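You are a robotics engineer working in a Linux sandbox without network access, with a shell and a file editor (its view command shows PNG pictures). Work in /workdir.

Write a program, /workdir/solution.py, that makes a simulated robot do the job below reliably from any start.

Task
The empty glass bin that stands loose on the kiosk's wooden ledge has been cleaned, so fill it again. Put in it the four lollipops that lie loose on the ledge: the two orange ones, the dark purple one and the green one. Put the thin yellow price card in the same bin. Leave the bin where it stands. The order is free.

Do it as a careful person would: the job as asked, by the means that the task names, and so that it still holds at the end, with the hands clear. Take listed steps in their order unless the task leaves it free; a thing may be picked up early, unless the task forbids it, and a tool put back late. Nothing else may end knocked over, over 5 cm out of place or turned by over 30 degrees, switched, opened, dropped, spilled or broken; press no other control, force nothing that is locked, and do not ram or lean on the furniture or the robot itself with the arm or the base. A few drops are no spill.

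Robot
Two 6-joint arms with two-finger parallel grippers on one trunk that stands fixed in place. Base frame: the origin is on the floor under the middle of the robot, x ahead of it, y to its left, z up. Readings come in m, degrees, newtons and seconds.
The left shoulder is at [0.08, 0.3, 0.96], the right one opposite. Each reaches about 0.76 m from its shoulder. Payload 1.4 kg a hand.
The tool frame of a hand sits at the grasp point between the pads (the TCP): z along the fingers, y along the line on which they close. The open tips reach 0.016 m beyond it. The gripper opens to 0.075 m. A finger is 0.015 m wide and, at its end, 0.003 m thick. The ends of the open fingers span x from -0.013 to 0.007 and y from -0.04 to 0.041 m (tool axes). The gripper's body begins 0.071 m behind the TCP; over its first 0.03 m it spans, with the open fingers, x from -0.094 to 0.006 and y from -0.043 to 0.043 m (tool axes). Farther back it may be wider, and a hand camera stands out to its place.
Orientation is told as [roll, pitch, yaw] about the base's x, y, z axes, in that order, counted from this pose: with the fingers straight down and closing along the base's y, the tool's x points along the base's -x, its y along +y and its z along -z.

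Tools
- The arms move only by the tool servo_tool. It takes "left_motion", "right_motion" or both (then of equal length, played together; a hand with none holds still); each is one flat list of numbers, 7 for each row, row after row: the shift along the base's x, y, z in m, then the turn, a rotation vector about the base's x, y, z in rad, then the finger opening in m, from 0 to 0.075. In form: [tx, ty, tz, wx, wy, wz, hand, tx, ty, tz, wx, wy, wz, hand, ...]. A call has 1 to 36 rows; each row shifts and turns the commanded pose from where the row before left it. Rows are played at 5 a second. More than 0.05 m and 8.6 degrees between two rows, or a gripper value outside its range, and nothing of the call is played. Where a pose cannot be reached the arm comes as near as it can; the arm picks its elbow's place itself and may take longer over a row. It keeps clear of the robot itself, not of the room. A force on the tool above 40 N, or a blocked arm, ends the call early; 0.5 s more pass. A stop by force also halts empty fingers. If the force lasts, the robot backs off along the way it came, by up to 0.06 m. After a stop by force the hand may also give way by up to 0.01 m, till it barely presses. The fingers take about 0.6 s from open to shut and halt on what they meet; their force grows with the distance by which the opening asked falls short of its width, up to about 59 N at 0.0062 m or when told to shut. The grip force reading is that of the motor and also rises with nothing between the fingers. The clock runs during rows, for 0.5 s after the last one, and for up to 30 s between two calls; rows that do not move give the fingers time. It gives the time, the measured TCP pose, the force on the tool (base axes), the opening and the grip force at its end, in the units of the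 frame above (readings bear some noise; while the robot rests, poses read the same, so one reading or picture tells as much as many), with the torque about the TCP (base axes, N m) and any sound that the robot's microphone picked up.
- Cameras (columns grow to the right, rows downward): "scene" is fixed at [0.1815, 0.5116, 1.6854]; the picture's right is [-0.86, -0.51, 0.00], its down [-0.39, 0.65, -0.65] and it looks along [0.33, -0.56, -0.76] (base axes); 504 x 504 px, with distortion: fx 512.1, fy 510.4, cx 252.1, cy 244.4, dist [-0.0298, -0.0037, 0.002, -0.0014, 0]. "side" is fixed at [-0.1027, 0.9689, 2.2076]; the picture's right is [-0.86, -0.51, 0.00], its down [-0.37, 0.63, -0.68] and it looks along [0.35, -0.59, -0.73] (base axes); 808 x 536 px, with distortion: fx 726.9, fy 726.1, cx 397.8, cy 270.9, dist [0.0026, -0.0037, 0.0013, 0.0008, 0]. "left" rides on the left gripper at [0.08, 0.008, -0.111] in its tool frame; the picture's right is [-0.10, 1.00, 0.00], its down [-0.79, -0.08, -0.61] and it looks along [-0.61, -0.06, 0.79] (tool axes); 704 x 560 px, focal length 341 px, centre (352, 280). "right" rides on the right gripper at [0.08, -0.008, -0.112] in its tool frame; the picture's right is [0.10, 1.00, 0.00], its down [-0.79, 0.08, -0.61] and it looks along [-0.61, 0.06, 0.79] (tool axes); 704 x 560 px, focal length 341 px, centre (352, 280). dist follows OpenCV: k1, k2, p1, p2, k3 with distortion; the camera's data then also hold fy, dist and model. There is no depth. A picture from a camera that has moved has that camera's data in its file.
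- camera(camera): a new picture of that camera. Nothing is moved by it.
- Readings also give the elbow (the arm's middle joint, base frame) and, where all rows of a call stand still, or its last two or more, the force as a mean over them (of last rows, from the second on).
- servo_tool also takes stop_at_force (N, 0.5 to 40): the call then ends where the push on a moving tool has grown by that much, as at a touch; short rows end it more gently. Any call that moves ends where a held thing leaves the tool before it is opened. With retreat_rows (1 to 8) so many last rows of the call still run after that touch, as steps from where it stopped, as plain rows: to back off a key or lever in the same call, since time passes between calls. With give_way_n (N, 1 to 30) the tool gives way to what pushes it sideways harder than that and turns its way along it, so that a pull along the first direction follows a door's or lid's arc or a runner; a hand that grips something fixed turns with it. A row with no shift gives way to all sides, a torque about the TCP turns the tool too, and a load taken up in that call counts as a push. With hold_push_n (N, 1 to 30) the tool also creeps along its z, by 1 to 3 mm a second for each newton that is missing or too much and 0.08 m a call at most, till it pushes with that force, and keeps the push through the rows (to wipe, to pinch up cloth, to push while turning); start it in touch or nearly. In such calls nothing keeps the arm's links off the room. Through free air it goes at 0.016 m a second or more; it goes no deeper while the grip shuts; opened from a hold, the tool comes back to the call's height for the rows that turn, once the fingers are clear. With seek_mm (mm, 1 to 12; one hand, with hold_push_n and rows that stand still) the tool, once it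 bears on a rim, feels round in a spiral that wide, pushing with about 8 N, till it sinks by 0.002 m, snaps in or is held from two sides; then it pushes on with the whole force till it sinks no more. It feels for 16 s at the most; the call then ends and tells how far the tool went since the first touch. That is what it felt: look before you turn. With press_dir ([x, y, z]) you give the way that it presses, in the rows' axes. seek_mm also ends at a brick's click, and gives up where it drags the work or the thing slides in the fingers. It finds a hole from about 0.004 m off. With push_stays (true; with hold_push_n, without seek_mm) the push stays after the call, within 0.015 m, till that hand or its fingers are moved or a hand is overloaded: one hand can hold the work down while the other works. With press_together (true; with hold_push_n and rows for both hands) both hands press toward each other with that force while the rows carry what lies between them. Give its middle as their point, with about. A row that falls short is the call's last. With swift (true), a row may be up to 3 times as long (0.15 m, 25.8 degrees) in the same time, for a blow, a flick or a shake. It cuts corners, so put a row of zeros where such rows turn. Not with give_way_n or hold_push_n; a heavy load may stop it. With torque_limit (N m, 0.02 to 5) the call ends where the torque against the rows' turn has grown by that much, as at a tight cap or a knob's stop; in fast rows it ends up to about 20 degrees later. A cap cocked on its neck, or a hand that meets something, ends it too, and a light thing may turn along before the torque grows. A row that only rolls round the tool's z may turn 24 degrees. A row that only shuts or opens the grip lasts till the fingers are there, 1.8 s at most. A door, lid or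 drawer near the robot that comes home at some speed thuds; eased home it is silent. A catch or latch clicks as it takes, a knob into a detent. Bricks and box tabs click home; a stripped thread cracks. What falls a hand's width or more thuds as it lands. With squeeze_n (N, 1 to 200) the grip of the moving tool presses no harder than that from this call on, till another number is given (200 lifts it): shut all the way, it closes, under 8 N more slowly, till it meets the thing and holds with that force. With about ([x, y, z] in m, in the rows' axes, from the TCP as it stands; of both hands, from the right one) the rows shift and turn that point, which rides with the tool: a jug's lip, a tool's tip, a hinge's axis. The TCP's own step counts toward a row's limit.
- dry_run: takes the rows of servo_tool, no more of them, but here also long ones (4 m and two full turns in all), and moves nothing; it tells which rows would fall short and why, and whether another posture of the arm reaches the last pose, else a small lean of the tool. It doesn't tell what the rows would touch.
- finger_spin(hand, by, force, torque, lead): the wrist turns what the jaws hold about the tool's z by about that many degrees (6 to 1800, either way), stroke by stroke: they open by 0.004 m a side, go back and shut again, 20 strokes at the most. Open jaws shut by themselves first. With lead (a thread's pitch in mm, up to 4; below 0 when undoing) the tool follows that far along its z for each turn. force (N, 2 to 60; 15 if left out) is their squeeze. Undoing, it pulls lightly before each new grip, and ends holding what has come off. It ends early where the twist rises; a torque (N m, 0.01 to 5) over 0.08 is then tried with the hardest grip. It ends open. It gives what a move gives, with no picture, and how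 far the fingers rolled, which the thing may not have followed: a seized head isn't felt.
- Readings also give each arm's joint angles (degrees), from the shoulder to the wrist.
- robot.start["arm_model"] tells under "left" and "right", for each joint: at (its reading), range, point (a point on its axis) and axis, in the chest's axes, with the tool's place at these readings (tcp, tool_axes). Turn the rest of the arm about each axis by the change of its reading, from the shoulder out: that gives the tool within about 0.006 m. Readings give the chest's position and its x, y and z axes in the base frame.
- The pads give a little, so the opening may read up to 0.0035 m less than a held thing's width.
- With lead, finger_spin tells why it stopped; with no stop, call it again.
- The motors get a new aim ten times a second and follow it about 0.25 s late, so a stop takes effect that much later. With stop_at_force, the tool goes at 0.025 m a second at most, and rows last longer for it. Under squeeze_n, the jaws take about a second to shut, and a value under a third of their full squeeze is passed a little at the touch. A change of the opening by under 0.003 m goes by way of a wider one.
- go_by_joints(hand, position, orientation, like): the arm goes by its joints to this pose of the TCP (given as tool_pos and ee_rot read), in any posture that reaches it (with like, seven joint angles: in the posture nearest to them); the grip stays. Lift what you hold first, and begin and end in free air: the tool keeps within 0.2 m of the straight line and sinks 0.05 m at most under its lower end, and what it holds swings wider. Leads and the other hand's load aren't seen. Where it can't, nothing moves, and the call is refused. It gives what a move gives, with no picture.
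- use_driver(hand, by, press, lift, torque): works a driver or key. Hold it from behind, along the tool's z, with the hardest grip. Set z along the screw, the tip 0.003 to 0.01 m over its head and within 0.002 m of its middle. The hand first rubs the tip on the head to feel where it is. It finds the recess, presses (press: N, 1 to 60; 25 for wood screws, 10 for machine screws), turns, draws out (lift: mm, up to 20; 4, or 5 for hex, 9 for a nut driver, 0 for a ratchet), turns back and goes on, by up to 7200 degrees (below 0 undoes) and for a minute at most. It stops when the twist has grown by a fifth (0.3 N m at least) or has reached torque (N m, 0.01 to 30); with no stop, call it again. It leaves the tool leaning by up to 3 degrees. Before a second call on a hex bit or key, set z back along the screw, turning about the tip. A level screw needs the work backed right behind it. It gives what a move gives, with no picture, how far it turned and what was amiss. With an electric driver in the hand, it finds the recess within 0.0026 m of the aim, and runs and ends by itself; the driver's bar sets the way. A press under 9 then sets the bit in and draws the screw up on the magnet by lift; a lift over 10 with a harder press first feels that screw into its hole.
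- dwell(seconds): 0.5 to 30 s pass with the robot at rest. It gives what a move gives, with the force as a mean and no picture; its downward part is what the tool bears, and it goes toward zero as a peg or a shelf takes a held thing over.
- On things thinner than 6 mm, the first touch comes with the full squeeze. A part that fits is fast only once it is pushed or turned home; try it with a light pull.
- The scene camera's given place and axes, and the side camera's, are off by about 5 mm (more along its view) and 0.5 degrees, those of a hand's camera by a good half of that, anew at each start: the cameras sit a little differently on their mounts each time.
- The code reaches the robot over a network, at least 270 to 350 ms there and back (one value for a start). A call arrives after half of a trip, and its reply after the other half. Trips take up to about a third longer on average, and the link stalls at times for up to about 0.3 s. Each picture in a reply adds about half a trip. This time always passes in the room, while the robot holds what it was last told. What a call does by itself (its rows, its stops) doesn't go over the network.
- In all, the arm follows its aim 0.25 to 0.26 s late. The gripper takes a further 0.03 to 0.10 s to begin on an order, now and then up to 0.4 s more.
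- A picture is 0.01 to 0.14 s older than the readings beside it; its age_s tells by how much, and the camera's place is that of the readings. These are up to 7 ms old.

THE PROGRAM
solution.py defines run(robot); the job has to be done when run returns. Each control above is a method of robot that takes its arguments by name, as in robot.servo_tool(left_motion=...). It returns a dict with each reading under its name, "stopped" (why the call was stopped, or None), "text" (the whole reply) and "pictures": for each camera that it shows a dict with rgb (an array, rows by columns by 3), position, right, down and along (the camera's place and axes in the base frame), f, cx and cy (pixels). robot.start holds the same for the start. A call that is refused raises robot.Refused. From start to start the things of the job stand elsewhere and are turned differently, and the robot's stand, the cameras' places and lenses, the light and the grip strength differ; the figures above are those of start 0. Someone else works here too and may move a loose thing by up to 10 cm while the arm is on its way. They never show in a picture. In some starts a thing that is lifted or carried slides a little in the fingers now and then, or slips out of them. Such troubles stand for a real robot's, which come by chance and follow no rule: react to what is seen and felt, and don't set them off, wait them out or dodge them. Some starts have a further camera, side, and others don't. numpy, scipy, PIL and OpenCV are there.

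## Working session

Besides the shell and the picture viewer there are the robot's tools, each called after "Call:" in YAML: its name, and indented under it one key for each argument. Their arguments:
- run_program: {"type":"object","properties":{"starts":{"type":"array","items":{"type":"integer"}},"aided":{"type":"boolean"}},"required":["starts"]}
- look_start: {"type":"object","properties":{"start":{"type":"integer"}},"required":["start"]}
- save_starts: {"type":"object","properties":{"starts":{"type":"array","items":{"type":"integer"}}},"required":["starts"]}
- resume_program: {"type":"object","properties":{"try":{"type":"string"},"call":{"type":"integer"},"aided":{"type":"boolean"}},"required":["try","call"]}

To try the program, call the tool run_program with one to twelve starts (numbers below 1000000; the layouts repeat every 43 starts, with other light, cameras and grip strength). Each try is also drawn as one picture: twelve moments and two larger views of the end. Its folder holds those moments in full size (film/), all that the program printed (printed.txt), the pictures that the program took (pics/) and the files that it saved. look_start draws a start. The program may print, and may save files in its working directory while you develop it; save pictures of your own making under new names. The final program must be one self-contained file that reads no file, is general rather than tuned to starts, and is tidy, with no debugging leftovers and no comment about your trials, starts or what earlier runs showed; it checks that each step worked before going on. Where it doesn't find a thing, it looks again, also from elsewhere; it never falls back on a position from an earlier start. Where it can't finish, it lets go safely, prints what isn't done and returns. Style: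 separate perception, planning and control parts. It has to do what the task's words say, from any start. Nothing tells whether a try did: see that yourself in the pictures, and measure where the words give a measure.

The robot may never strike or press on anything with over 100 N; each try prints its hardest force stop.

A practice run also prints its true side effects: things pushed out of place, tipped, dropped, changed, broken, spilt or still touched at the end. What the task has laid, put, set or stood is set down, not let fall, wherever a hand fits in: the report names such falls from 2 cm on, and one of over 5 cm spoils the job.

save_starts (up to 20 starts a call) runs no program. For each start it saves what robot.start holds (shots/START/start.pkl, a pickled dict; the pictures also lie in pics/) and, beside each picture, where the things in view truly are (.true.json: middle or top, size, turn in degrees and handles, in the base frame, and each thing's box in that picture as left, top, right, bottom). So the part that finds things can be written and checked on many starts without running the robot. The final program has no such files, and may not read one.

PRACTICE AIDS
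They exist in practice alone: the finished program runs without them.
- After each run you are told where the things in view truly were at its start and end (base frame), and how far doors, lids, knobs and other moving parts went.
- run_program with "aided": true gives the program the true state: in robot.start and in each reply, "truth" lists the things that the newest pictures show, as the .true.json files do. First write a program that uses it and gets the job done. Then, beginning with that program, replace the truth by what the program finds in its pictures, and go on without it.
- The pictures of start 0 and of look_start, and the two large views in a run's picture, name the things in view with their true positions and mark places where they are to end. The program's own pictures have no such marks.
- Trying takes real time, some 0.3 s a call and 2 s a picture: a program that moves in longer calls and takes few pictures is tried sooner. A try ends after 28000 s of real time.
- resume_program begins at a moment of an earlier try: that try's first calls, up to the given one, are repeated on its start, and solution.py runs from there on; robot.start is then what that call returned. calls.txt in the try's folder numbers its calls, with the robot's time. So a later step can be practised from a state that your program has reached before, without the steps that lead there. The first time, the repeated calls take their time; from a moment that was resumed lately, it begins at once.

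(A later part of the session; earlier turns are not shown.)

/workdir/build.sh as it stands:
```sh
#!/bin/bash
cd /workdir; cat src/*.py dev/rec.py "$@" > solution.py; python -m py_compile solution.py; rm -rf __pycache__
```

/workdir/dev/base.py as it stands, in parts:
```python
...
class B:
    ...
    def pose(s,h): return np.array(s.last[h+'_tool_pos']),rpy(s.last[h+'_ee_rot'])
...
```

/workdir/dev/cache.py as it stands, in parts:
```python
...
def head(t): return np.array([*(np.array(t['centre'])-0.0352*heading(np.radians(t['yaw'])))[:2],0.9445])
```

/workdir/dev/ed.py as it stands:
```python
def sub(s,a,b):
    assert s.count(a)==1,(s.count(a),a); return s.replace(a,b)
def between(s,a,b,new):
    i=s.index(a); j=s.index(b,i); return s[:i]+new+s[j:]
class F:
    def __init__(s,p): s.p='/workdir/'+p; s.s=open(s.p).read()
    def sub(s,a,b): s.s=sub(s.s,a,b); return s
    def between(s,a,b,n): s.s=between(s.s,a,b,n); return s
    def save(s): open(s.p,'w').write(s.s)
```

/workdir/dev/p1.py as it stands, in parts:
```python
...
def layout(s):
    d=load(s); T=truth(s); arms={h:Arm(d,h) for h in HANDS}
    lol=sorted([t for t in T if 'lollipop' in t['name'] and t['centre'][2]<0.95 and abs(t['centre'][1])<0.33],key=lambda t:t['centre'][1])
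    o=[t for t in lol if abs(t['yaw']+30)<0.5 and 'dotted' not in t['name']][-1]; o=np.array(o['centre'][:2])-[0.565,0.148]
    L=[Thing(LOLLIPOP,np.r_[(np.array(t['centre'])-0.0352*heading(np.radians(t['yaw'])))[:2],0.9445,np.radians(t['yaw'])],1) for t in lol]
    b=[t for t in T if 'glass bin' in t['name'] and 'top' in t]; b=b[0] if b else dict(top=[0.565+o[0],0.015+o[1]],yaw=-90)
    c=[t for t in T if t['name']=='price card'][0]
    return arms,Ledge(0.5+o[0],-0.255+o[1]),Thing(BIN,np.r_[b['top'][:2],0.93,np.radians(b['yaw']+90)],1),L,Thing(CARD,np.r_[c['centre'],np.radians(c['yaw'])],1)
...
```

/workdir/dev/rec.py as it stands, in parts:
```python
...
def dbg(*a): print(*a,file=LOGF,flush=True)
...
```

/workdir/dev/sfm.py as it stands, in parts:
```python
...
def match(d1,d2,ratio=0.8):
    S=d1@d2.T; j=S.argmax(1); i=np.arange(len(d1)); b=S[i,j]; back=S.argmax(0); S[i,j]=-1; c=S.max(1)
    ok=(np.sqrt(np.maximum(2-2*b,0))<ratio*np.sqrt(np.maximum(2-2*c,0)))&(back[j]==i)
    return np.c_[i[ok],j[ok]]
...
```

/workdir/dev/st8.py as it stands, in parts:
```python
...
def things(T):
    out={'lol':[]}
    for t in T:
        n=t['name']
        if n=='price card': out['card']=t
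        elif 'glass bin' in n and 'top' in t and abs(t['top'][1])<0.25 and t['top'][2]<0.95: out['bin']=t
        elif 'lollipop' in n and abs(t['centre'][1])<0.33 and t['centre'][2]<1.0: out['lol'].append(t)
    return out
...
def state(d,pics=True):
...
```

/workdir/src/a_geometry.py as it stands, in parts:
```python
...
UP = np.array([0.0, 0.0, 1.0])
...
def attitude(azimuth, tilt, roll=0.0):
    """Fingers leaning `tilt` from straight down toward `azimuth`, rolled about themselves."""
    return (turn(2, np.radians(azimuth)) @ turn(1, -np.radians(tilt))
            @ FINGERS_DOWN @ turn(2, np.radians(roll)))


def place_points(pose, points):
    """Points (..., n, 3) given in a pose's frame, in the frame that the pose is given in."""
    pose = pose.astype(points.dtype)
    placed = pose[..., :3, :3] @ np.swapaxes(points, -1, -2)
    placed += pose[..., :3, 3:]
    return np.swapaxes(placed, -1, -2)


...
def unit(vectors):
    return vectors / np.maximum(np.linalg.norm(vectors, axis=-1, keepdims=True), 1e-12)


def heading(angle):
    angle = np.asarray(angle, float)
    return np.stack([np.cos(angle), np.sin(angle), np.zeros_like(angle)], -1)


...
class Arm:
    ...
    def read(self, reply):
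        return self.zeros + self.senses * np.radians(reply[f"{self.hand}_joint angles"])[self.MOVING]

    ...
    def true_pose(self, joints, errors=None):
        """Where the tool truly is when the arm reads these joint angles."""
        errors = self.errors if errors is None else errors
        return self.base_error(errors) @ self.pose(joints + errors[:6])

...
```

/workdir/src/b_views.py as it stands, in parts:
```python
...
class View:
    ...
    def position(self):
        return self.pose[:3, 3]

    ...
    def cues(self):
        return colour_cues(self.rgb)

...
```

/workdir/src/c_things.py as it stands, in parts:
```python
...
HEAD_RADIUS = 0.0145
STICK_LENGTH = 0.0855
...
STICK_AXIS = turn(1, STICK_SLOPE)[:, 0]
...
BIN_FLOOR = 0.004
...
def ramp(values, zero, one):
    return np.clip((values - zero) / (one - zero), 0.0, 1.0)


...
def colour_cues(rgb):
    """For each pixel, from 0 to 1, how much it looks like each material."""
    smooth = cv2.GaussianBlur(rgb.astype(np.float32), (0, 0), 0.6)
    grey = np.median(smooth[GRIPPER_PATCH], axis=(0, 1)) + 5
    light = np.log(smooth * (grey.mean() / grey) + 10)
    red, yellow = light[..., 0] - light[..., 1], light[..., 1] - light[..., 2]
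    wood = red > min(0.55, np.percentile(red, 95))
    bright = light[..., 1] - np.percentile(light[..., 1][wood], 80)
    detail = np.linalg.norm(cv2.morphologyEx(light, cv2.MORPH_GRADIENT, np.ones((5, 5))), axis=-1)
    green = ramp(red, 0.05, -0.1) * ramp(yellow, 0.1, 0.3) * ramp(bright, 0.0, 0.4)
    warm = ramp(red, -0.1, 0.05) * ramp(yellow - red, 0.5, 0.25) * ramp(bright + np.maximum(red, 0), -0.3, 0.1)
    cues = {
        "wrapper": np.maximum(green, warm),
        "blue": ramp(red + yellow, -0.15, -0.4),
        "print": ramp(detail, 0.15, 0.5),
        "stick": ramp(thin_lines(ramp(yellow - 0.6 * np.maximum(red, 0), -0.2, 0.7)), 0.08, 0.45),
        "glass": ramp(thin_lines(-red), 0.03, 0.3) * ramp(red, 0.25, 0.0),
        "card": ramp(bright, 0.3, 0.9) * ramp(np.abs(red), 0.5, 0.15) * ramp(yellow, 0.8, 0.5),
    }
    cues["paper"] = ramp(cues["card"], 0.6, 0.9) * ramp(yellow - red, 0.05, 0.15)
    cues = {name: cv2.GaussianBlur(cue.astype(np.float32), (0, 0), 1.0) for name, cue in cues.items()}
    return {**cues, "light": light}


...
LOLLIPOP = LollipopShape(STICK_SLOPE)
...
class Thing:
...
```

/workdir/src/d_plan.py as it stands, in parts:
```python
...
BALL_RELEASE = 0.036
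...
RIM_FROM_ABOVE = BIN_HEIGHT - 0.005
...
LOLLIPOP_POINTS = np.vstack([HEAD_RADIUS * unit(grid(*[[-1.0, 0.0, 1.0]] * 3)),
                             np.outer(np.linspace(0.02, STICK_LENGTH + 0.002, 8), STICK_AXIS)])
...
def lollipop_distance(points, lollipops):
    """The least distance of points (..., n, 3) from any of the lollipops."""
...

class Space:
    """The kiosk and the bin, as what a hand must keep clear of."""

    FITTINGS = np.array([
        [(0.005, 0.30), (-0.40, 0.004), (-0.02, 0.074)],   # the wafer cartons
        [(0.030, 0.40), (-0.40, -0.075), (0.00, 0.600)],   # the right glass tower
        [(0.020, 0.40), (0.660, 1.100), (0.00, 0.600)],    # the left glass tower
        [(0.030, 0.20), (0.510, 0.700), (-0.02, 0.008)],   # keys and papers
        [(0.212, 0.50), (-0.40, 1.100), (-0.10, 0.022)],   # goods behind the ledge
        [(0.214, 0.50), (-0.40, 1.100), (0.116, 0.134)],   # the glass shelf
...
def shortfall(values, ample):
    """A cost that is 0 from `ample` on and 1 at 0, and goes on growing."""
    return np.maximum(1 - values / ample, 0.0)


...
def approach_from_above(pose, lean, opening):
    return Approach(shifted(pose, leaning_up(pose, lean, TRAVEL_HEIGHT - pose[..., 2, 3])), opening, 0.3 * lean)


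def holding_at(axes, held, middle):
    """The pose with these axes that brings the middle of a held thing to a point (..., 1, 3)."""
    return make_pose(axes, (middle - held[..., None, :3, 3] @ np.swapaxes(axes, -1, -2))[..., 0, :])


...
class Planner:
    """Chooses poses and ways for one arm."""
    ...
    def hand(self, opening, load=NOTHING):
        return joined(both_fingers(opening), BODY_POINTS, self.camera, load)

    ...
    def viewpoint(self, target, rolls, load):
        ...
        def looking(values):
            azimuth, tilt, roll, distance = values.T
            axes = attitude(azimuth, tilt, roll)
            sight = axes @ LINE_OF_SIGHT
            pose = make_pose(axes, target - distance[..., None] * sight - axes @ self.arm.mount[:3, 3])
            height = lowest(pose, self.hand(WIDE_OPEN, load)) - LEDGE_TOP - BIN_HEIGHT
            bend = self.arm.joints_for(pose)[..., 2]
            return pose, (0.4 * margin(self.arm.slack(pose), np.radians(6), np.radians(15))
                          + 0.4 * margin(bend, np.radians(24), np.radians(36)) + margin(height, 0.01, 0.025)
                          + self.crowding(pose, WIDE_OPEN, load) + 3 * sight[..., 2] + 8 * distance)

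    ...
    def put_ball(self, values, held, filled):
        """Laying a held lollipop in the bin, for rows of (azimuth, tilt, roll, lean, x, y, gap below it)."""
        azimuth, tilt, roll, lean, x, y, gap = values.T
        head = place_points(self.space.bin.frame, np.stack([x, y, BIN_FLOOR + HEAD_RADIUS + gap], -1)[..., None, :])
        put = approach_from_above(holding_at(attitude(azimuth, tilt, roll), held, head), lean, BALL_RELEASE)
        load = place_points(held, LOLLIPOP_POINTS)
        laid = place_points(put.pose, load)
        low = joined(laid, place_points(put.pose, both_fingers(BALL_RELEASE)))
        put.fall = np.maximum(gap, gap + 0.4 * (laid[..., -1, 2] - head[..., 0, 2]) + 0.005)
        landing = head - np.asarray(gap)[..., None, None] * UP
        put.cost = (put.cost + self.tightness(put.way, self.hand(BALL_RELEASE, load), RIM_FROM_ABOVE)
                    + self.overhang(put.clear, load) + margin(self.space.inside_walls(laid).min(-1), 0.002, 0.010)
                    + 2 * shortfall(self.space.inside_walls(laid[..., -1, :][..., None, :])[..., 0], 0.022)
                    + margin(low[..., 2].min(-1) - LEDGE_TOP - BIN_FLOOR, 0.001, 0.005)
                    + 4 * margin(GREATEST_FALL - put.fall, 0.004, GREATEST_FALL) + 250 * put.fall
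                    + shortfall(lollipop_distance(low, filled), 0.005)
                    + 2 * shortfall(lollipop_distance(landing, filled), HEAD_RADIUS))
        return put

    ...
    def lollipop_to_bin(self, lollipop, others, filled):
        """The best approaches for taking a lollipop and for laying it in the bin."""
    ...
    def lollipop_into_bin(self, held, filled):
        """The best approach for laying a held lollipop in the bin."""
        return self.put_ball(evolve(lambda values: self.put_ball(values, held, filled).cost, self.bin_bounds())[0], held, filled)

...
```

```bash
cd /workdir; for d in runs/02[3-6]*; do echo -n "$(basename $d):$(ls $d/pics 2>/dev/null | wc -l) "; done; echo; cat dev/u.py; ls shots | wc -l; du -sh runs shots
```

```text
023_start114:0 023_start137:0 023_start141:0 024_start134:0 024_start135:0 024_start138:0 024_start145:0 024_start147:0 024_start151:0 024_start153:0 024_start154:0 024_start155:0 024_start160:0 024_start162:0 024_start163:0 025_start177:0 025_start180:0 025_start181:0 025_start184:0 025_start188:0 025_start194:0 025_start196:0 025_start197:0 025_start198:0 025_start200:0 025_start203:0 025_start206:0 026_start215:0 026_start216:0 026_start217:0 026_start218:0 026_start219:0 026_start221:0 026_start222:0 026_start224:0 026_start226:0 026_start65:0 026_start94:0 026_start98:0 
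import pickle,json,cv2,numpy as np
def load(s): return pickle.load(open(f'/workdir/shots/{s}/start.pkl','rb'))
def truth(s):
    T={}
    for c in ['scene','side','left','right']:
        try: t=json.load(open(f'/workdir/shots/{s}/pics/000_{c}.true.json'))['things']
        except: continue
        for x in t:
            T[(x['name'],tuple(x.get('centre',x.get('top'))))]=x
    return list(T.values())
def project(p,P):
    P=np.asarray(P,float)
    d=P-np.asarray(p['position'])
    z=d@np.asarray(p['along']); x=d@np.asarray(p['right'])/z; y=d@np.asarray(p['down'])/z
    if p.get('dist') is not None:
        k1,k2,p1,p2,k3=p['dist']; r2=x*x+y*y
        k=1+k1*r2+k2*r2*r2+k3*r2**3
        x,y=x*k+2*p1*x*y+p2*(r2+2*x*x), y*k+p1*(r2+2*y*y)+2*p2*x*y
    return np.stack([p['cx']+p['f']*x,p['cy']+p.get('fy',p['f'])*y],-1)
def top(p,z=0.93,x0=0.42,x1=0.82,y0=-0.42,y1=0.42,res=0.001):
    X,Y=np.meshgrid(np.arange(x1,x0,-res),np.arange(y1,y0,-res),indexing='ij')
    uv=project(p,np.stack([X,Y,np.full_like(X,z)],-1)).astype(np.float32)
    return cv2.remap(p['rgb'],uv[...,0],uv[...,1],cv2.INTER_CUBIC)
def save(n,im): cv2.imwrite('/workdir/v/'+n,np.ascontiguousarray(im[...,::-1]))
def box_edges(c,sx,sy,z0,z1,yaw):
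    a=np.radians(yaw); R=np.array([[np.cos(a),-np.sin(a)],[np.sin(a),np.cos(a)]])
    q=np.array([[1,1],[-1,1],[-1,-1],[1,-1]])*[sx/2,sy/2]@R.T+np.array(c[:2])
    lo=np.c_[q,np.full(4,z0)]; hi=np.c_[q,np.full(4,z1)]
    return [(lo[i],lo[(i+1)%4]) for i in range(4)]+[(hi[i],hi[(i+1)%4]) for i in range(4)]+[(lo[i],hi[i]) for i in range(4)]
def draw_edges(im,p,E,col,k=1,off=(0,0)):
    for a,b in E:
        P=np.linspace(a,b,12)
        if ((P-p['position'])@p['along']).min()<0.01: continue
        uv=(project(p,P)-off+0.5)*k-0.5
        cv2.polylines(im,[(uv*16).astype(np.int32)],False,col,1,cv2.LINE_AA,4)
def runlog(d): return pickle.load(open(f'/workdir/runs/{d}/log.pkl','rb'))
import glob,os
def src(*names):
    g={}
    for f in sorted(glob.glob('/workdir/src/*.py')):
        if not names or os.path.basename(f)[0] in names: exec(compile(open(f).read(),f,'exec'),sys.modules['__main__'].__dict__)
import sys
def rec(d):
    """start, log, notes with pictures put back"""
    st,log,notes=pickle.load(open(f'/workdir/runs/{d}/rec.pkl','rb'))
    files=sorted(glob.glob(f'/workdir/runs/{d}/pics/*.png'),key=lambda f:int(os.path.basename(f).split('_')[0]))
    pics=[(c,p) for n,kw,r in log for c,p in r['pictures'].items()]
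    for (c,p),f in zip(pics,files[len(files)-len(pics):]):
        assert f.endswith(c+'.png'),(f,c)
        p['rgb']=cv2.imread(f)[...,::-1].copy(); p['file']=f
    return st,log,notes
def montage(ims,cols,scale=1.0):
    ims=[cv2.resize(i,None,fx=scale,fy=scale,interpolation=cv2.INTER_AREA) if scale!=1 else i for i in ims]
    h=max(i.shape[0] for i in ims); w=max(i.shape[1] for i in ims)
    out=np.zeros((h*((len(ims)+cols-1)//cols),w*cols,3),np.uint8)
    for k,i in enumerate(ims): out[k//cols*h:k//cols*h+i.shape[0],k%cols*w:k%cols*w+i.shape[1]]=i
    return out
60
248M	runs
391M	shots
```

```bash
cd /workdir/dev; cp -r ../src /workdir/dev/src_026; cat > t27.py <<'E'
from st8 import *
import glob,os
def hd(t):
    c=np.array(t['centre']); s=np.clip((c[2]-0.9485)/0.0352,-1,1)
    return np.r_[c[:2]-0.0352*np.sqrt(1-s*s)*heading(np.radians(t['yaw']))[:2],0.9485]
rows=[]
for d in sorted(os.path.basename(x) for p in sys.argv[1:] for x in glob.glob(f'/workdir/runs/{p}*')):
    st,log,notes,arms,space,V=state(d,False)
    L=open(f'/workdir/runs/{d}/dbg.txt').read().split('\n')
    for l in L:
        m=re.match(r'\[c(\d+) p\d+\] release (\w+) ([\d.]+)',l)
        if not m or float(m[3])<0.03: continue
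        c=int(m[1]); puts=[n for n in notes if n[0]=='put' and n[1]<c]
        if not puts or c-puts[-1][1]>20: continue
        A,C=[things(log[k][2].get('truth',[])) for k in (c-2,c+1)]
        if 'bin' not in A: continue
        arm=arms[m[2]]; fr=arm.true_pose(arm.read(log[c-2][2]))@puts[-1][3]
        off=np.r_[np.array(A['bin']['top'][:2])-space.bin.position[:2],0]
        h=fr[:3,3]+off; ax=fr[:3,:3]@STICK_AXIS; mid=h+0.0352*ax
        ins=lambda T:[t for t in T['lol'] if np.linalg.norm(np.array(t['centre'][:2])-A['bin']['top'][:2])<0.09 and t['centre'][2]>0.941]
        a=ins(A)
        if not a: continue
        me=min(a,key=lambda t:np.linalg.norm(t['centre']-mid)); oth=[t for t in a if t is not me]
        cc=list(ins(C))
        for o in oth:
            if cc: cc.remove(min(cc,key=lambda t:np.linalg.norm(np.array(t['centre'])-o['centre'])))
        if len(cc)!=1: continue
        u=unit(ax*[1,1,0]); rel=[((hd(o)-h)@u,np.cross(u,hd(o)-h)[2]) for o in oth]; r=min(rel,key=lambda r:np.hypot(*r),default=(0.099,0))
        e=np.array(cc[0]['centre']); mv=e-me['centre']
        rows.append((1e3*(e[2]-.93),d[4:],len(oth),1e3*(h[2]-.9485),np.degrees(np.arcsin(ax[2])),1e3*r[0],1e3*r[1],1e3*mv@u,1e3*np.cross(u,mv)[2],1e3*(me['centre'][2]-.93)))
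rows.sort(reverse=True); print(len(rows))
for r in rows[:32]: print('end z %2.0f %s n%d gap %3.0f slope %3.0f | nearest head ahead %4.0f side %4.0f | moved %4.0f %4.0f  z0 %.0f'%r)
R=np.array([[r[0],*r[2:]] for r in rows]); dist=np.hypot(R[:,4],R[:,5])
for lo,hi in ((0,12),(12,20),(20,26),(26,32),(32,200)):
    k=(dist>=lo)&(dist<hi); print(lo,hi,k.sum(),'end z>24:',(R[k,0]>24).sum(),'back>12:',(R[k,6]<-12).sum(),'gap %.0f'%R[k,2].mean())
print('slopes',np.percentile(R[:,3],[5,25,50,75,95]))
E
OMP_NUM_THREADS=1 python t27.py 023 024 025 026
```

```text
159
end z 47 start218 n3 gap  23 slope  -9 | nearest head ahead   20 side   -1 | moved  -79   26  z0 36
end z 47 start215 n2 gap  24 slope  -8 | nearest head ahead   23 side   -1 | moved  -29  -14  z0 37
end z 47 start137 n3 gap  25 slope -12 | nearest head ahead   15 side  -24 | moved  -28  -15  z0 36
end z 47 start134 n3 gap  26 slope -18 | nearest head ahead   17 side   10 | moved  -35   14  z0 31
end z 32 start153 n3 gap  20 slope -10 | nearest head ahead   36 side   -2 | moved   -8   -6  z0 34
end z 32 start138 n3 gap  21 slope -20 | nearest head ahead   21 side  -20 | moved  -15   -7  z0 30
end z 32 start135 n3 gap  24 slope -12 | nearest head ahead  -13 side  -14 | moved   -3    9  z0 35
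end z 30 start141 n3 gap  23 slope -23 | nearest head ahead   14 side  -10 | moved  -37   18  z0 28
end z 29 start194 n3 gap  33 slope -10 | nearest head ahead    5 side   26 | moved   -9   26  z0 44
end z 29 start141 n2 gap   9 slope   0 | nearest head ahead   31 side   13 | moved   -4   -8  z0 27
end z 28 start226 n3 gap  25 slope  -8 | nearest head ahead   -9 side   14 | moved  -33   10  z0 38
end z 28 start222 n3 gap  16 slope -17 | nearest head ahead   32 side  -16 | moved   -7   -1  z0 23
end z 27 start98 n3 gap  25 slope  -9 | nearest head ahead   26 side   -3 | moved   -4   13  z0 33
end z 27 start221 n2 gap  22 slope -10 | nearest head ahead   12 side  -26 | moved   -8  -14  z0 34
end z 27 start184 n3 gap  25 slope -25 | nearest head ahead   18 side  -25 | moved   -5   -2  z0 31
end z 27 start177 n3 gap  16 slope -16 | nearest head ahead   25 side   16 | moved   -4   -2  z0 26
end z 27 start155 n3 gap  31 slope -26 | nearest head ahead   26 side   19 | moved   -4    5  z0 33
end z 27 start154 n2 gap  23 slope -13 | nearest head ahead   23 side    3 | moved   -8  -14  z0 34
end z 26 start219 n3 gap  29 slope -10 | nearest head ahead  -14 side   20 | moved  -12    7  z0 40
end z 26 start184 n2 gap  20 slope -12 | nearest head ahead   46 side   18 | moved   -0    1  z0 30
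end z 26 start137 n2 gap  16 slope -15 | nearest head ahead   27 side   -9 | moved   -9    1  z0 26
end z 25 start216 n2 gap   8 slope -10 | nearest head ahead   10 side  -29 | moved   -5    0  z0 21
end z 25 start181 n3 gap  16 slope -17 | nearest head ahead   23 side   16 | moved   -4  -11  z0 27
end z 25 start154 n3 gap   7 slope  -8 | nearest head ahead   46 side  -16 | moved   -3   10  z0 21
end z 24 start219 n2 gap   9 slope -10 | nearest head ahead   44 side  -19 | moved   -2   -6  z0 18
end z 23 start65 n3 gap  35 slope -11 | nearest head ahead   10 side   16 | moved  -15  -31  z0 39
end z 22 start221 n3 gap  22 slope  -9 | nearest head ahead   17 side    8 | moved    2  -11  z0 35
end z 22 start197 n3 gap  10 slope -10 | nearest head ahead   27 side   24 | moved   -5   -0  z0 23
end z 22 start155 n2 gap  23 slope  -5 | nearest head ahead   16 side  -10 | moved    4   -1  z0 39
end z 20 start94 n3 gap  23 slope -11 | nearest head ahead  -18 side   -2 | moved   20   -3  z0 33
end z 19 start222 n2 gap   9 slope  -8 | nearest head ahead  -20 side  -28 | moved    2    8  z0 23
end z 19 start196 n3 gap   5 slope  -7 | nearest head ahead   25 side   22 | moved   -3   -2  z0 19
0 12 1 end z>24: 0 back>12: 0 gap 26
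12 20 13 end z>24: 5 back>12: 5 gap 26
20 26 17 end z>24: 4 back>12: 2 gap 23
26 32 44 end z>24: 9 back>12: 2 gap 18
32 200 83 end z>24: 6 back>12: 0 gap 9
slopes [-24.679 -13.956 -10.816  -9.221  -7.063]
```

```bash
cd /workdir/dev; sed -n 1,25p p1.py; cat > p11.py <<'E'
exec(open('p1.py').read().split("if __name__")[0])
import os
if os.environ.get('X'): exec(os.environ['X'])
allr=[]
for s in map(int,sys.argv[1:]):
    arms,ledge,b,L,card=layout(s); sp=Space(ledge,b); filled=[]; out=[]
    while L:
        l=min(L,key=lambda l:l.position[0]); L.remove(l); h='left' if l.position[1]>b.position[1] else 'right'
        P=Planner(arms[h],sp); r=P.lollipop_to_bin(l,L,filled); held=np.linalg.inv(r[0].pose)@l.frame
        p=P.lollipop_into_bin(held,filled); f=p.pose@held; u=unit(f[:3,0]*[1,1,0])
        rel=min([((o.position-f[:3,3])@u,np.cross(u,o.position-f[:3,3])[2]) for o in filled],key=lambda r:np.hypot(*r),default=(.099,0))
        room=sp.room(place_points(p.way,P.hand(BALL_RELEASE,place_points(held,LOLLIPOP_POINTS))),RIM_FROM_ABOVE).min()
        out.append('fall %2.0f head %3.0f,%3.0f rm %2.0f c%4.1f |'%(1e3*p.fall,1e3*rel[0],1e3*rel[1],1e3*room,p.cost)); allr.append((p.fall,np.hypot(*rel),rel[0],room))
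        filled.append(Thing(LOLLIPOP,np.r_[f[:2,3],0.9485,np.arctan2(f[1,0],f[0,0])],1))
    print('%2d %.2f'%(s,ledge.front),*out,flush=True)
A=np.array(allr); print('fall>20:',(A[:,0]>.02).sum(),'fall>30:',(A[:,0]>.03).sum(),'max %.0f'%(1e3*A[:,0].max()),'on head ahead:',((A[:,1]<.029)&(A[:,2]>0)).sum(),'of',len(A))
E
export OMP_NUM_THREADS=1; (timeout 570 python p11.py 0 3 5 8 12 22 > /tmp/a.txt 2>&1 &) ; timeout 570 python p11.py 25 26 28 31 34 11 > /tmp/b.txt 2>&1; sleep 15; cat /tmp/a.txt /tmp/b.txt
```

```text
from u import *
import time
src()
np.set_printoptions(linewidth=200,suppress=True,precision=3)
def layout(s):
    d=load(s); T=truth(s); arms={h:Arm(d,h) for h in HANDS}
    lol=sorted([t for t in T if 'lollipop' in t['name'] and t['centre'][2]<0.95 and abs(t['centre'][1])<0.33],key=lambda t:t['centre'][1])
    o=[t for t in lol if abs(t['yaw']+30)<0.5 and 'dotted' not in t['name']][-1]; o=np.array(o['centre'][:2])-[0.565,0.148]
    L=[Thing(LOLLIPOP,np.r_[(np.array(t['centre'])-0.0352*heading(np.radians(t['yaw'])))[:2],0.9445,np.radians(t['yaw'])],1) for t in lol]
    b=[t for t in T if 'glass bin' in t['name'] and 'top' in t]; b=b[0] if b else dict(top=[0.565+o[0],0.015+o[1]],yaw=-90)
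    c=[t for t in T if t['name']=='price card'][0]
    return arms,Ledge(0.5+o[0],-0.255+o[1]),Thing(BIN,np.r_[b['top'][:2],0.93,np.radians(b['yaw']+90)],1),L,Thing(CARD,np.r_[c['centre'],np.radians(c['yaw'])],1)
def att(p):
    z=p[:3,2]; az=np.degrees(np.arctan2(z[1],z[0])); t=np.degrees(np.arccos(-z[2])); R=attitude(az,t).T@p[:3,:3]
    return '%d/%d/%d'%(round(az),round(t),round(np.degrees(np.arctan2(R[1,0],R[0,0]))))
if __name__=='__main__':
  for s in map(int,sys.argv[1:]):
    arms,ledge,b,L,card=layout(s); sp=Space(ledge,b); filled=[]; out=''; t0=time.time()
    while L:
        l=min(L,key=lambda l:l.position[0]); L.remove(l); h='left' if l.position[1]>b.position[1] else 'right'
        P=Planner(arms[h],sp); r=P.lollipop_to_bin(l,L,filled)
        
        f=r[1].pose@np.linalg.inv(r[0].pose)@l.frame; filled.append(Thing(LOLLIPOP,np.r_[f[:2,3],0.9485,np.arctan2(f[1,0],f[0,0])],1))
        out+=f' | {h[0]} {att(r[0].pose)} {r[0].cost:.1f}>{att(r[1].pose)} {r[1].cost:.1f} d{(f[2,3]-0.9485)*1e3:.0f}'
    print(s,out,'%.0fs'%(time.time()-t0),flush=True)
 0 0.50 fall  3 head  99,  0 rm 11 c 2.4 | fall 11 head   4,-36 rm  8 c 6.0 | fall 21 head  16,-20 rm 10 c 8.2 | fall  5 head  38,-28 rm 11 c 4.4 |
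 3 0.50 fall  3 head  99,  0 rm 12 c 1.5 | fall 15 head  18,  7 rm 11 c 7.9 | fall 11 head  17,-28 rm 10 c 6.0 | fall  5 head   0, -6 rm 11 c 8.2 |
 5 0.50 fall 11 head  99,  0 rm  8 c 5.6 | fall 11 head   7, 33 rm 10 c 5.2 | fall 29 head  25,-35 rm  8 c12.5 | fall 23 head  20, -7 rm 10 c10.1 |
 8 0.55 fall  4 head  99,  0 rm  9 c 3.5 | fall 20 head  26,-14 rm  8 c 8.3 | fall 16 head  12, -9 rm 10 c10.3 | fall 20 head  -6,-25 rm 10 c 8.9 |
12 0.55 fall  7 head  99,  0 rm 13 c 2.7 | fall  7 head  14, 15 rm  9 c 8.0 | fall 13 head  41, 30 rm  8 c 6.1 | fall 25 head  22, 16 rm 13 c 9.2 |
22 0.55 fall 12 head  99,  0 rm 10 c 5.6 | fall 26 head  23,-28 rm  7 c10.5 | fall 33 head  16, 30 rm  8 c14.2 | fall 28 head   9, 25 rm  7 c13.0 |
fall>20: 8 fall>30: 1 max 33 on head ahead: 8 of 24
25 0.55 fall 10 head  99,  0 rm 10 c 4.7 | fall 24 head  22,  4 rm 11 c 9.3 | fall 25 head  22,-17 rm  8 c 9.9 | fall  4 head  43, 29 rm  9 c 4.3 |
26 0.55 fall  6 head  99,  0 rm 12 c 2.7 | fall 11 head  20, 14 rm  9 c 7.5 | fall 19 head  16,-30 rm  7 c 9.0 | fall 10 head   6,-14 rm 12 c 8.8 |
28 0.55 fall 22 head  99,  0 rm  7 c 9.7 | fall 28 head  11,-27 rm  6 c12.2 | fall 32 head  47, 12 rm 13 c11.3 | fall 29 head  21, 11 rm  7 c12.6 |
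31 0.55 fall  8 head  99,  0 rm 11 c 3.7 | fall 21 head  20,-16 rm  9 c 8.7 | fall 11 head  -8,-18 rm  9 c 8.6 | fall 20 head  21, 14 rm  9 c 9.1 |
34 0.55 fall 16 head  99,  0 rm  6 c 8.2 | fall 29 head  15,-23 rm  8 c11.8 | fall 15 head   3,-35 rm  9 c 7.4 | fall 28 head  19,-11 rm  7 c12.6 |
11 0.50 fall  3 head  99,  0 rm 12 c 1.6 | fall 13 head   3,-30 rm 11 c 6.7 | fall  6 head  23,-13 rm  9 c 4.9 | fall 14 head   9,-13 rm 11 c 9.0 |
fall>20: 9 fall>30: 1 max 32 on head ahead: 12 of 24
```

```bash
cd /workdir/dev; python - <<'E'
from ed import *
f=F('src/d_plan.py')
f.sub('''class Space:
''','''def toppling(head, stick_end, lollipops):
    """From 0 to 1, the risk that a head (..., 3) rolls backward off another one and throws its stick up."""
    ahead = head + 0.05 * (stick_end - head)
    gaps = [np.linalg.norm((ahead - thing.position)[..., :2], axis=-1) for thing in lollipops]
    return ramp(np.min(gaps, 0), 0.033, 0.020) if gaps else 0.0


class Space:
''')
f.sub('''                    + shortfall(lollipop_distance(low, filled), 0.005)
''','''                    + shortfall(lollipop_distance(low, filled), 0.005) + TOP * toppling(head[..., 0, :], laid[..., -1, :], filled)
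''').save()
E
export OMP_NUM_THREADS=1 X='TOP=8'; (timeout 570 python p11.py 0 3 5 8 12 22 > /tmp/a.txt 2>&1 &) ; timeout 570 python p11.py 25 26 28 31 34 11 > /tmp/b.txt 2>&1; sleep 15; cat /tmp/a.txt /tmp/b.txt
```

```text
 0 0.50 fall  3 head  99,  0 rm 11 c 2.4 | fall 14 head   8,-40 rm  8 c 6.9 | fall 24 head  17,-31 rm  8 c 9.6 | fall  2 head  33,-34 rm 10 c 3.6 |
 3 0.50 fall  3 head  99,  0 rm 12 c 1.5 | fall 12 head  12,-37 rm 10 c 5.3 | fall 14 head  27,-24 rm 10 c 5.5 | fall 23 head -18, 25 rm 10 c 9.5 |
 5 0.50 fall 11 head  99,  0 rm  8 c 5.6 | fall 11 head   8, 35 rm 11 c 4.9 | fall 26 head  23,-44 rm  8 c11.4 | fall 26 head  30, 22 rm  7 c12.1 |
 8 0.55 fall  4 head  99,  0 rm  9 c 3.5 | fall 21 head  23,-29 rm  7 c 8.8 | fall 33 head   9, 32 rm  6 c14.3 | fall 21 head -24,-21 rm 10 c11.1 |
12 0.55 fall  7 head  99,  0 rm 13 c 2.7 | fall 20 head  15,-31 rm  5 c 9.8 | fall 20 head  61,-13 rm 10 c 7.7 | fall 25 head -16,-28 rm 12 c 8.6 |
22 0.55 fall 12 head  99,  0 rm 10 c 5.6 | fall 25 head  22,-28 rm  7 c10.4 | fall 33 head  12, 34 rm  6 c15.2 | fall 35 head   8, 33 rm  6 c16.9 |
fall>20: 13 fall>30: 3 max 35 on head ahead: 0 of 24
25 0.55 fall 10 head  99,  0 rm 10 c 4.7 | fall 28 head  20,-29 rm  6 c11.7 | fall 25 head  32, 17 rm  5 c11.3 | fall 10 head  41, 30 rm 10 c 4.0 |
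26 0.55 fall  6 head  99,  0 rm 12 c 2.7 | fall 17 head  16,-35 rm  8 c 7.7 | fall 26 head  21,-28 rm  8 c 9.9 | fall  5 head   4,-13 rm 11 c15.9 |
28 0.55 fall 22 head  99,  0 rm  7 c 9.7 | fall 30 head  -2,-32 rm  6 c12.9 | fall  6 head  -5,-38 rm  6 c 7.4 | fall 39 head  26, 24 rm  5 c17.3 |
31 0.55 fall  8 head  99,  0 rm 11 c 3.7 | fall 23 head  13,-39 rm  8 c10.4 | fall 22 head  25,-26 rm 10 c 7.8 | fall 29 head  31, 18 rm  8 c11.5 |
34 0.55 fall 16 head  99,  0 rm  6 c 8.2 | fall 29 head   8,-33 rm  5 c13.3 | fall  7 head  -7,-33 rm  5 c 8.0 | fall 38 head  35, 13 rm  5 c16.3 |
11 0.50 fall  3 head  99,  0 rm 12 c 1.6 | fall 12 head   9,-43 rm  9 c 6.1 | fall 10 head  23,-27 rm 11 c 4.7 | fall 13 head  -3,-21 rm 12 c14.9 |
fall>20: 11 fall>30: 2 max 39 on head ahead: 1 of 24
```

```bash
cd /workdir/dev; python - <<'E'
from ed import *
f=F('src/d_plan.py')
f.between('def toppling(','class Space:','''def among_heads(spot, stick, lollipops):
    """How a head that is lowered onto a spot (..., 3) fares with those that lie there.

    Gives how far above the spot they stop it, and the risk from 0 to 1 that it rolls
    backward off one of them, which would throw its stick up and over the rim.
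    """
    perch, risk = 0.0, 0.0
    for thing in lollipops:
        offset = (thing.position - spot)[..., :2]
        perch = np.maximum(perch, np.sqrt(np.maximum((2 * HEAD_RADIUS) ** 2 - (offset ** 2).sum(-1), 0.0)))
        risk = np.maximum(risk, ramp(np.linalg.norm(offset - 0.008 * unit(stick[..., :2]), axis=-1), 0.030, 0.020))
    return perch, risk


''')
f.between('        head = place_points(self.space.bin.frame, np.stack([x, y, BIN_FLOOR','        load = place_points(held, LOLLIPOP_POINTS)','''        axes = attitude(azimuth, tilt, roll)
        spot = place_points(self.space.bin.frame, np.stack([x, y, np.full_like(x, BIN_FLOOR + HEAD_RADIUS)], -1)[..., None, :])
        stick = (axes @ held[..., :3, :3]) @ STICK_AXIS
        perch, toppling = among_heads(spot[..., 0, :], stick, filled)
        gap = np.maximum(gap, perch)
        put = approach_from_above(holding_at(axes, held, spot + gap[..., None, None] * UP), lean, BALL_RELEASE)
''')
f.sub('''gap + 0.4 * (laid[..., -1, 2] - head[..., 0, 2]) + 0.005)
        landing = head - np.asarray(gap)[..., None, None] * UP
''','''gap + 0.4 * STICK_LENGTH * stick[..., 2] + 0.005)
''')
f.between('                    + shortfall(lollipop_distance(low, filled), 0.005) + TOP','        return put','''                    + shortfall(lollipop_distance(low, filled), 0.005) + TOP * toppling)
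''').save()
E
export OMP_NUM_THREADS=1 X='TOP=6'; (timeout 570 python p11.py 0 3 5 8 12 22 > /tmp/a.txt 2>&1 &) ; timeout 570 python p11.py 25 26 28 31 34 11 > /tmp/b.txt 2>&1; sleep 15; cat /tmp/a.txt /tmp/b.txt
```

```text
 0 0.50 fall  5 head  99,  0 rm 10 c 2.5 | fall 16 head   8,-39 rm 11 c 6.6 | fall 25 head  18,-28 rm  8 c 9.9 | fall  3 head  27,-32 rm 11 c 2.7 |
 3 0.50 fall  3 head  99,  0 rm 12 c 1.4 | fall 12 head -18, 19 rm  9 c 7.4 | fall  9 head  17,-29 rm  9 c 5.1 | fall 21 head  18,  9 rm 11 c14.0 |
 5 0.50 fall 12 head  99,  0 rm 12 c 5.4 | fall 11 head  31,-20 rm  7 c 6.9 | fall 28 head  25,-46 rm  7 c12.3 | fall 20 head -22,  3 rm  8 c10.9 |
 8 0.55 fall  4 head  99,  0 rm  9 c 3.5 | fall 16 head  26,-24 rm  6 c 8.1 | fall 25 head  13, -8 rm 14 c14.6 | fall 17 head -19,-14 rm  8 c 9.8 |
12 0.55 fall  7 head  99,  0 rm 13 c 2.7 | fall 17 head  30, 19 rm  5 c 9.2 | fall 12 head  39, 31 rm  7 c 6.0 | fall 23 head  13,-36 rm 12 c 8.1 |
22 0.55 fall 13 head  99,  0 rm 11 c 5.7 | fall 26 head  24,-27 rm  7 c10.6 | fall 32 head  -5, 31 rm  7 c14.4 | fall 29 head  -5, 27 rm  6 c14.3 |
fall>20: 8 fall>30: 1 max 32 on head ahead: 2 of 24
25 0.55 fall  9 head  99,  0 rm 11 c 4.2 | fall 26 head  10,-39 rm 11 c 9.7 | fall 24 head   6,-30 rm  8 c 9.7 | fall 10 head  20,-30 rm 10 c 5.5 |
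26 0.55 fall  3 head  99,  0 rm 11 c 2.3 | fall 18 head   3, 44 rm  8 c 8.5 | fall 20 head  22,-29 rm  6 c 8.7 | fall 20 head  -3,-28 rm  9 c 9.2 |
28 0.55 fall 17 head  99,  0 rm  6 c 9.0 | fall 31 head  13,-30 rm  7 c13.0 | fall 12 head  -5,-34 rm 10 c 6.0 | fall 29 head -11, 11 rm  9 c17.2 |
31 0.55 fall  8 head  99,  0 rm 10 c 3.8 | fall 15 head   9,-45 rm  7 c 8.6 | fall 15 head  20,-28 rm  8 c 7.4 | fall 23 head  16,  7 rm 12 c14.3 |
34 0.55 fall 16 head  99,  0 rm  7 c 8.0 | fall 27 head   4,-30 rm  7 c11.9 | fall  7 head  -6,-37 rm  8 c 5.8 | fall 35 head  37,  6 rm  6 c15.1 |
11 0.50 fall  3 head  99,  0 rm 12 c 1.6 | fall 14 head  11,-36 rm  9 c 6.1 | fall 14 head  28,-22 rm 10 c 6.0 | fall 23 head  13,-11 rm 14 c14.3 |
fall>20: 9 fall>30: 2 max 35 on head ahead: 2 of 24
```

```bash
cd /workdir/dev; export OMP_NUM_THREADS=1 X='TOP=12'; (timeout 570 python p11.py 0 3 5 8 12 22 1 2 4 6 > /tmp/a.txt 2>&1 &) ; timeout 570 python p11.py 25 26 28 31 34 11 7 9 10 13 > /tmp/b.txt 2>&1; sleep 15; cat /tmp/a.txt /tmp/b.txt
```

```text
 0 0.50 fall  5 head  99,  0 rm 10 c 2.5 | fall 15 head  19,-47 rm  9 c 6.9 | fall 20 head  20,-28 rm  5 c 9.5 | fall  4 head  17,-34 rm 10 c 3.1 |
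 3 0.50 fall  3 head  99,  0 rm 12 c 1.4 | fall 19 head -22,  4 rm  9 c 8.7 | fall  4 head  18,-30 rm  9 c 3.9 | fall 25 head  -0,-15 rm 14 c20.9 |
 5 0.50 fall 12 head  99,  0 rm 12 c 5.4 | fall 11 head  31,-22 rm  7 c 6.5 | fall 24 head   8, 30 rm  8 c10.5 | fall 21 head -22,  4 rm  8 c 9.8 |
 8 0.55 fall  4 head  99,  0 rm  9 c 3.5 | fall 18 head  26,-25 rm  7 c 8.6 | fall 33 head  13, 29 rm  6 c13.9 | fall 17 head -20,-13 rm 10 c 9.1 |
12 0.55 fall  7 head  99,  0 rm 13 c 2.7 | fall 20 head  10,-38 rm 10 c 7.6 | fall 18 head  25,-33 rm  8 c 8.1 | fall 26 head -18,-25 rm 14 c 8.8 |
22 0.55 fall 13 head  99,  0 rm 11 c 5.7 | fall 25 head  22,-27 rm  6 c10.7 | fall 35 head  18, 31 rm  7 c15.9 | fall 19 head   0, 29 rm  7 c10.0 |
 1 0.50 fall  3 head  99,  0 rm 12 c 1.5 | fall 14 head   7,-45 rm 11 c 6.0 | fall 18 head  20,-29 rm 14 c 6.5 | fall 17 head  19,-28 rm  7 c 8.4 |
 2 0.45 fall  3 head  99,  0 rm 14 c 1.1 | fall  8 head  12,-37 rm 10 c 3.6 | fall  9 head  28,-23 rm 10 c 4.9 | fall  8 head -18, 22 rm  9 c 6.5 |
 4 0.45 fall  3 head  99,  0 rm 10 c 2.6 | fall  7 head   7,-36 rm 10 c 3.9 | fall  3 head  43, 14 rm 12 c 2.8 | fall  7 head   4,-41 rm 12 c 3.1 |
 6 0.50 fall 10 head  99,  0 rm  8 c 5.8 | fall  6 head  24, 35 rm 10 c 3.7 | fall 11 head -21, 17 rm  8 c 7.4 | fall 27 head -11,-31 rm 10 c11.3 |
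fall>20: 8 fall>30: 2 max 35 on head ahead: 0 of 40
25 0.55 fall  9 head  99,  0 rm 11 c 4.2 | fall 26 head   6,-30 rm 10 c10.7 | fall 25 head  19,-28 rm  7 c10.4 | fall 15 head  37,  9 rm 11 c 6.1 |
26 0.55 fall  3 head  99,  0 rm 11 c 2.3 | fall 17 head   6,-36 rm 11 c 7.6 | fall 24 head  17,-29 rm  8 c 9.5 | fall 24 head  12,-11 rm 13 c20.9 |
28 0.55 fall 17 head  99,  0 rm  6 c 9.0 | fall 31 head  10,-31 rm  7 c12.5 | fall 13 head  -6,-29 rm 10 c 6.3 | fall 38 head  20, 30 rm  7 c15.5 |
31 0.55 fall  8 head  99,  0 rm 10 c 3.8 | fall 23 head   7,-30 rm 10 c 9.2 | fall 25 head  36,-10 rm  8 c10.2 | fall 30 head -22, 23 rm  7 c13.6 |
34 0.55 fall 16 head  99,  0 rm  7 c 8.0 | fall 27 head   4,-30 rm  6 c12.0 | fall 15 head  39,-16 rm 11 c 6.4 | fall 37 head  17, 28 rm  7 c15.7 |
11 0.50 fall  3 head  99,  0 rm 12 c 1.6 | fall 11 head -12, 24 rm  9 c 6.7 | fall  6 head  12,-30 rm 10 c 4.5 | fall 22 head -23,-23 rm  8 c 9.4 |
 7 0.45 fall  2 head  99,  0 rm 14 c 0.9 | fall  5 head  11,-41 rm 11 c 2.4 | fall  9 head -11, 41 rm 10 c 4.6 | fall 14 head  39,-16 rm 10 c 5.9 |
 9 0.50 fall  3 head  99,  0 rm 12 c 2.0 | fall 15 head  11,-41 rm 10 c 6.5 | fall 21 head  11,-30 rm 10 c 8.5 | fall 22 head  33,-17 rm 14 c 8.1 |
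10 0.50 fall  3 head  99,  0 rm 12 c 1.3 | fall 19 head   4,-46 rm 10 c 7.7 | fall 11 head  19,-29 rm 10 c 5.0 | fall 17 head   1,-29 rm  8 c 9.2 |
13 0.50 fall  3 head  99,  0 rm 12 c 1.7 | fall  9 head   5,-30 rm 10 c 5.6 | fall 16 head  28,-22 rm 11 c 7.1 | fall 18 head -12, 26 rm  9 c 8.3 |
fall>20: 14 fall>30: 3 max 38 on head ahead: 1 of 40
```

```bash
cd /workdir/dev; python - <<'E'
from ed import *
f=F('src/d_plan.py')
f.sub('ramp(np.linalg.norm(offset - 0.008 * unit(stick[..., :2]), axis=-1), 0.030, 0.020))','shortfall(np.linalg.norm(offset - 0.008 * unit(stick[..., :2]), axis=-1), 0.030))').sub('TOP * toppling','30 * toppling').save()
E
export OMP_NUM_THREADS=1; (timeout 570 python p11.py 0 3 5 8 12 22 1 2 4 6 > /tmp/a.txt 2>&1 &) ; timeout 570 python p11.py 25 26 28 31 34 11 7 9 10 13 > /tmp/b.txt 2>&1; sleep 15; cat /tmp/a.txt /tmp/b.txt | grep -E '0.55|fall>|^ 3|^ 6'
```

```text
 3 0.50 fall  3 head  99,  0 rm 12 c 1.4 | fall 16 head   7,-36 rm 11 c 5.9 | fall 18 head  24,-25 rm 10 c 7.4 | fall 13 head -16, 21 rm 10 c 6.9 |
 8 0.55 fall  4 head  99,  0 rm  9 c 3.5 | fall 21 head  24,-25 rm  7 c 9.0 | fall 22 head -22,  0 rm  8 c10.5 | fall 18 head -22, -5 rm  4 c12.3 |
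12 0.55 fall  7 head  99,  0 rm 13 c 2.7 | fall 21 head  12,-49 rm  9 c 9.0 | fall 23 head   8,-31 rm 10 c 8.9 | fall  4 head   6, 34 rm  7 c 6.1 |
22 0.55 fall 13 head  99,  0 rm 11 c 5.7 | fall 21 head  29,-26 rm  4 c10.5 | fall 31 head   9, 36 rm  6 c14.8 | fall 19 head  -3, 28 rm  9 c 9.5 |
 6 0.50 fall 10 head  99,  0 rm  8 c 5.8 | fall  6 head  25, 31 rm 10 c 3.6 | fall 11 head -20, 18 rm  7 c 8.0 | fall 29 head  29, 22 rm  5 c12.5 |
fall>20: 11 fall>30: 1 max 31 on head ahead: 0 of 40
25 0.55 fall  9 head  99,  0 rm 11 c 4.2 | fall 22 head  14,-30 rm  6 c10.6 | fall 22 head  20,-48 rm 10 c 9.2 | fall  7 head  25,-25 rm  9 c 5.3 |
26 0.55 fall  3 head  99,  0 rm 11 c 2.3 | fall 24 head  -0, 43 rm  9 c10.4 | fall 22 head  17,-29 rm  7 c 9.4 | fall 18 head   3,-30 rm  9 c 7.9 |
28 0.55 fall 17 head  99,  0 rm  6 c 9.0 | fall 28 head   3,-30 rm  5 c12.4 | fall 30 head  33,-16 rm 12 c11.2 | fall 35 head  23, 26 rm  5 c15.4 |
31 0.55 fall  8 head  99,  0 rm 10 c 3.8 | fall 23 head  12,-31 rm  8 c 9.4 | fall 22 head -20, 11 rm  9 c 9.8 | fall 32 head -19, 17 rm  8 c14.3 |
34 0.55 fall 16 head  99,  0 rm  7 c 8.0 | fall 28 head  15,-30 rm  6 c12.3 | fall 28 head  32,-20 rm 14 c 9.5 | fall 36 head  13, 30 rm  5 c16.0 |
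fall>20: 17 fall>30: 4 max 36 on head ahead: 0 of 40
```

```bash
cd /workdir/dev; python - <<'E'
from ed import *
f=F('src/c_things.py')
f.sub('''    cues["paper"] = ramp(cues["card"], 0.6, 0.9) * ramp(yellow - red, 0.05, 0.15)
''','''    overexposed = ramp(smooth.min(-1), 210, 230)
    cues["paper"] = ramp(cues["card"], 0.6, 0.9) * np.maximum(ramp(yellow - red, 0.05, 0.15), overexposed)
''').save()
E
cd ..; ./build.sh; sed -n '/def put_ball/,/return put/p' src/d_plan.py
```

```text
    def put_ball(self, values, held, filled):
        """Laying a held lollipop in the bin, for rows of (azimuth, tilt, roll, lean, x, y, gap below it)."""
        azimuth, tilt, roll, lean, x, y, gap = values.T
        axes = attitude(azimuth, tilt, roll)
        spot = place_points(self.space.bin.frame, np.stack([x, y, np.full_like(x, BIN_FLOOR + HEAD_RADIUS)], -1)[..., None, :])
        stick = (axes @ held[..., :3, :3]) @ STICK_AXIS
        perch, toppling = among_heads(spot[..., 0, :], stick, filled)
        gap = np.maximum(gap, perch)
        put = approach_from_above(holding_at(axes, held, spot + gap[..., None, None] * UP), lean, BALL_RELEASE)
        load = place_points(held, LOLLIPOP_POINTS)
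        laid = place_points(put.pose, load)
        low = joined(laid, place_points(put.pose, both_fingers(BALL_RELEASE)))
        put.fall = np.maximum(gap, gap + 0.4 * STICK_LENGTH * stick[..., 2] + 0.005)
        put.cost = (put.cost + self.tightness(put.way, self.hand(BALL_RELEASE, load), RIM_FROM_ABOVE)
                    + self.overhang(put.clear, load) + margin(self.space.inside_walls(laid).min(-1), 0.002, 0.010)
                    + 2 * shortfall(self.space.inside_walls(laid[..., -1, :][..., None, :])[..., 0], 0.022)
                    + margin(low[..., 2].min(-1) - LEDGE_TOP - BIN_FLOOR, 0.001, 0.005)
                    + 4 * margin(GREATEST_FALL - put.fall, 0.004, GREATEST_FALL) + 250 * put.fall
                    + shortfall(lollipop_distance(low, filled), 0.005) + 30 * toppling)
        return put
```

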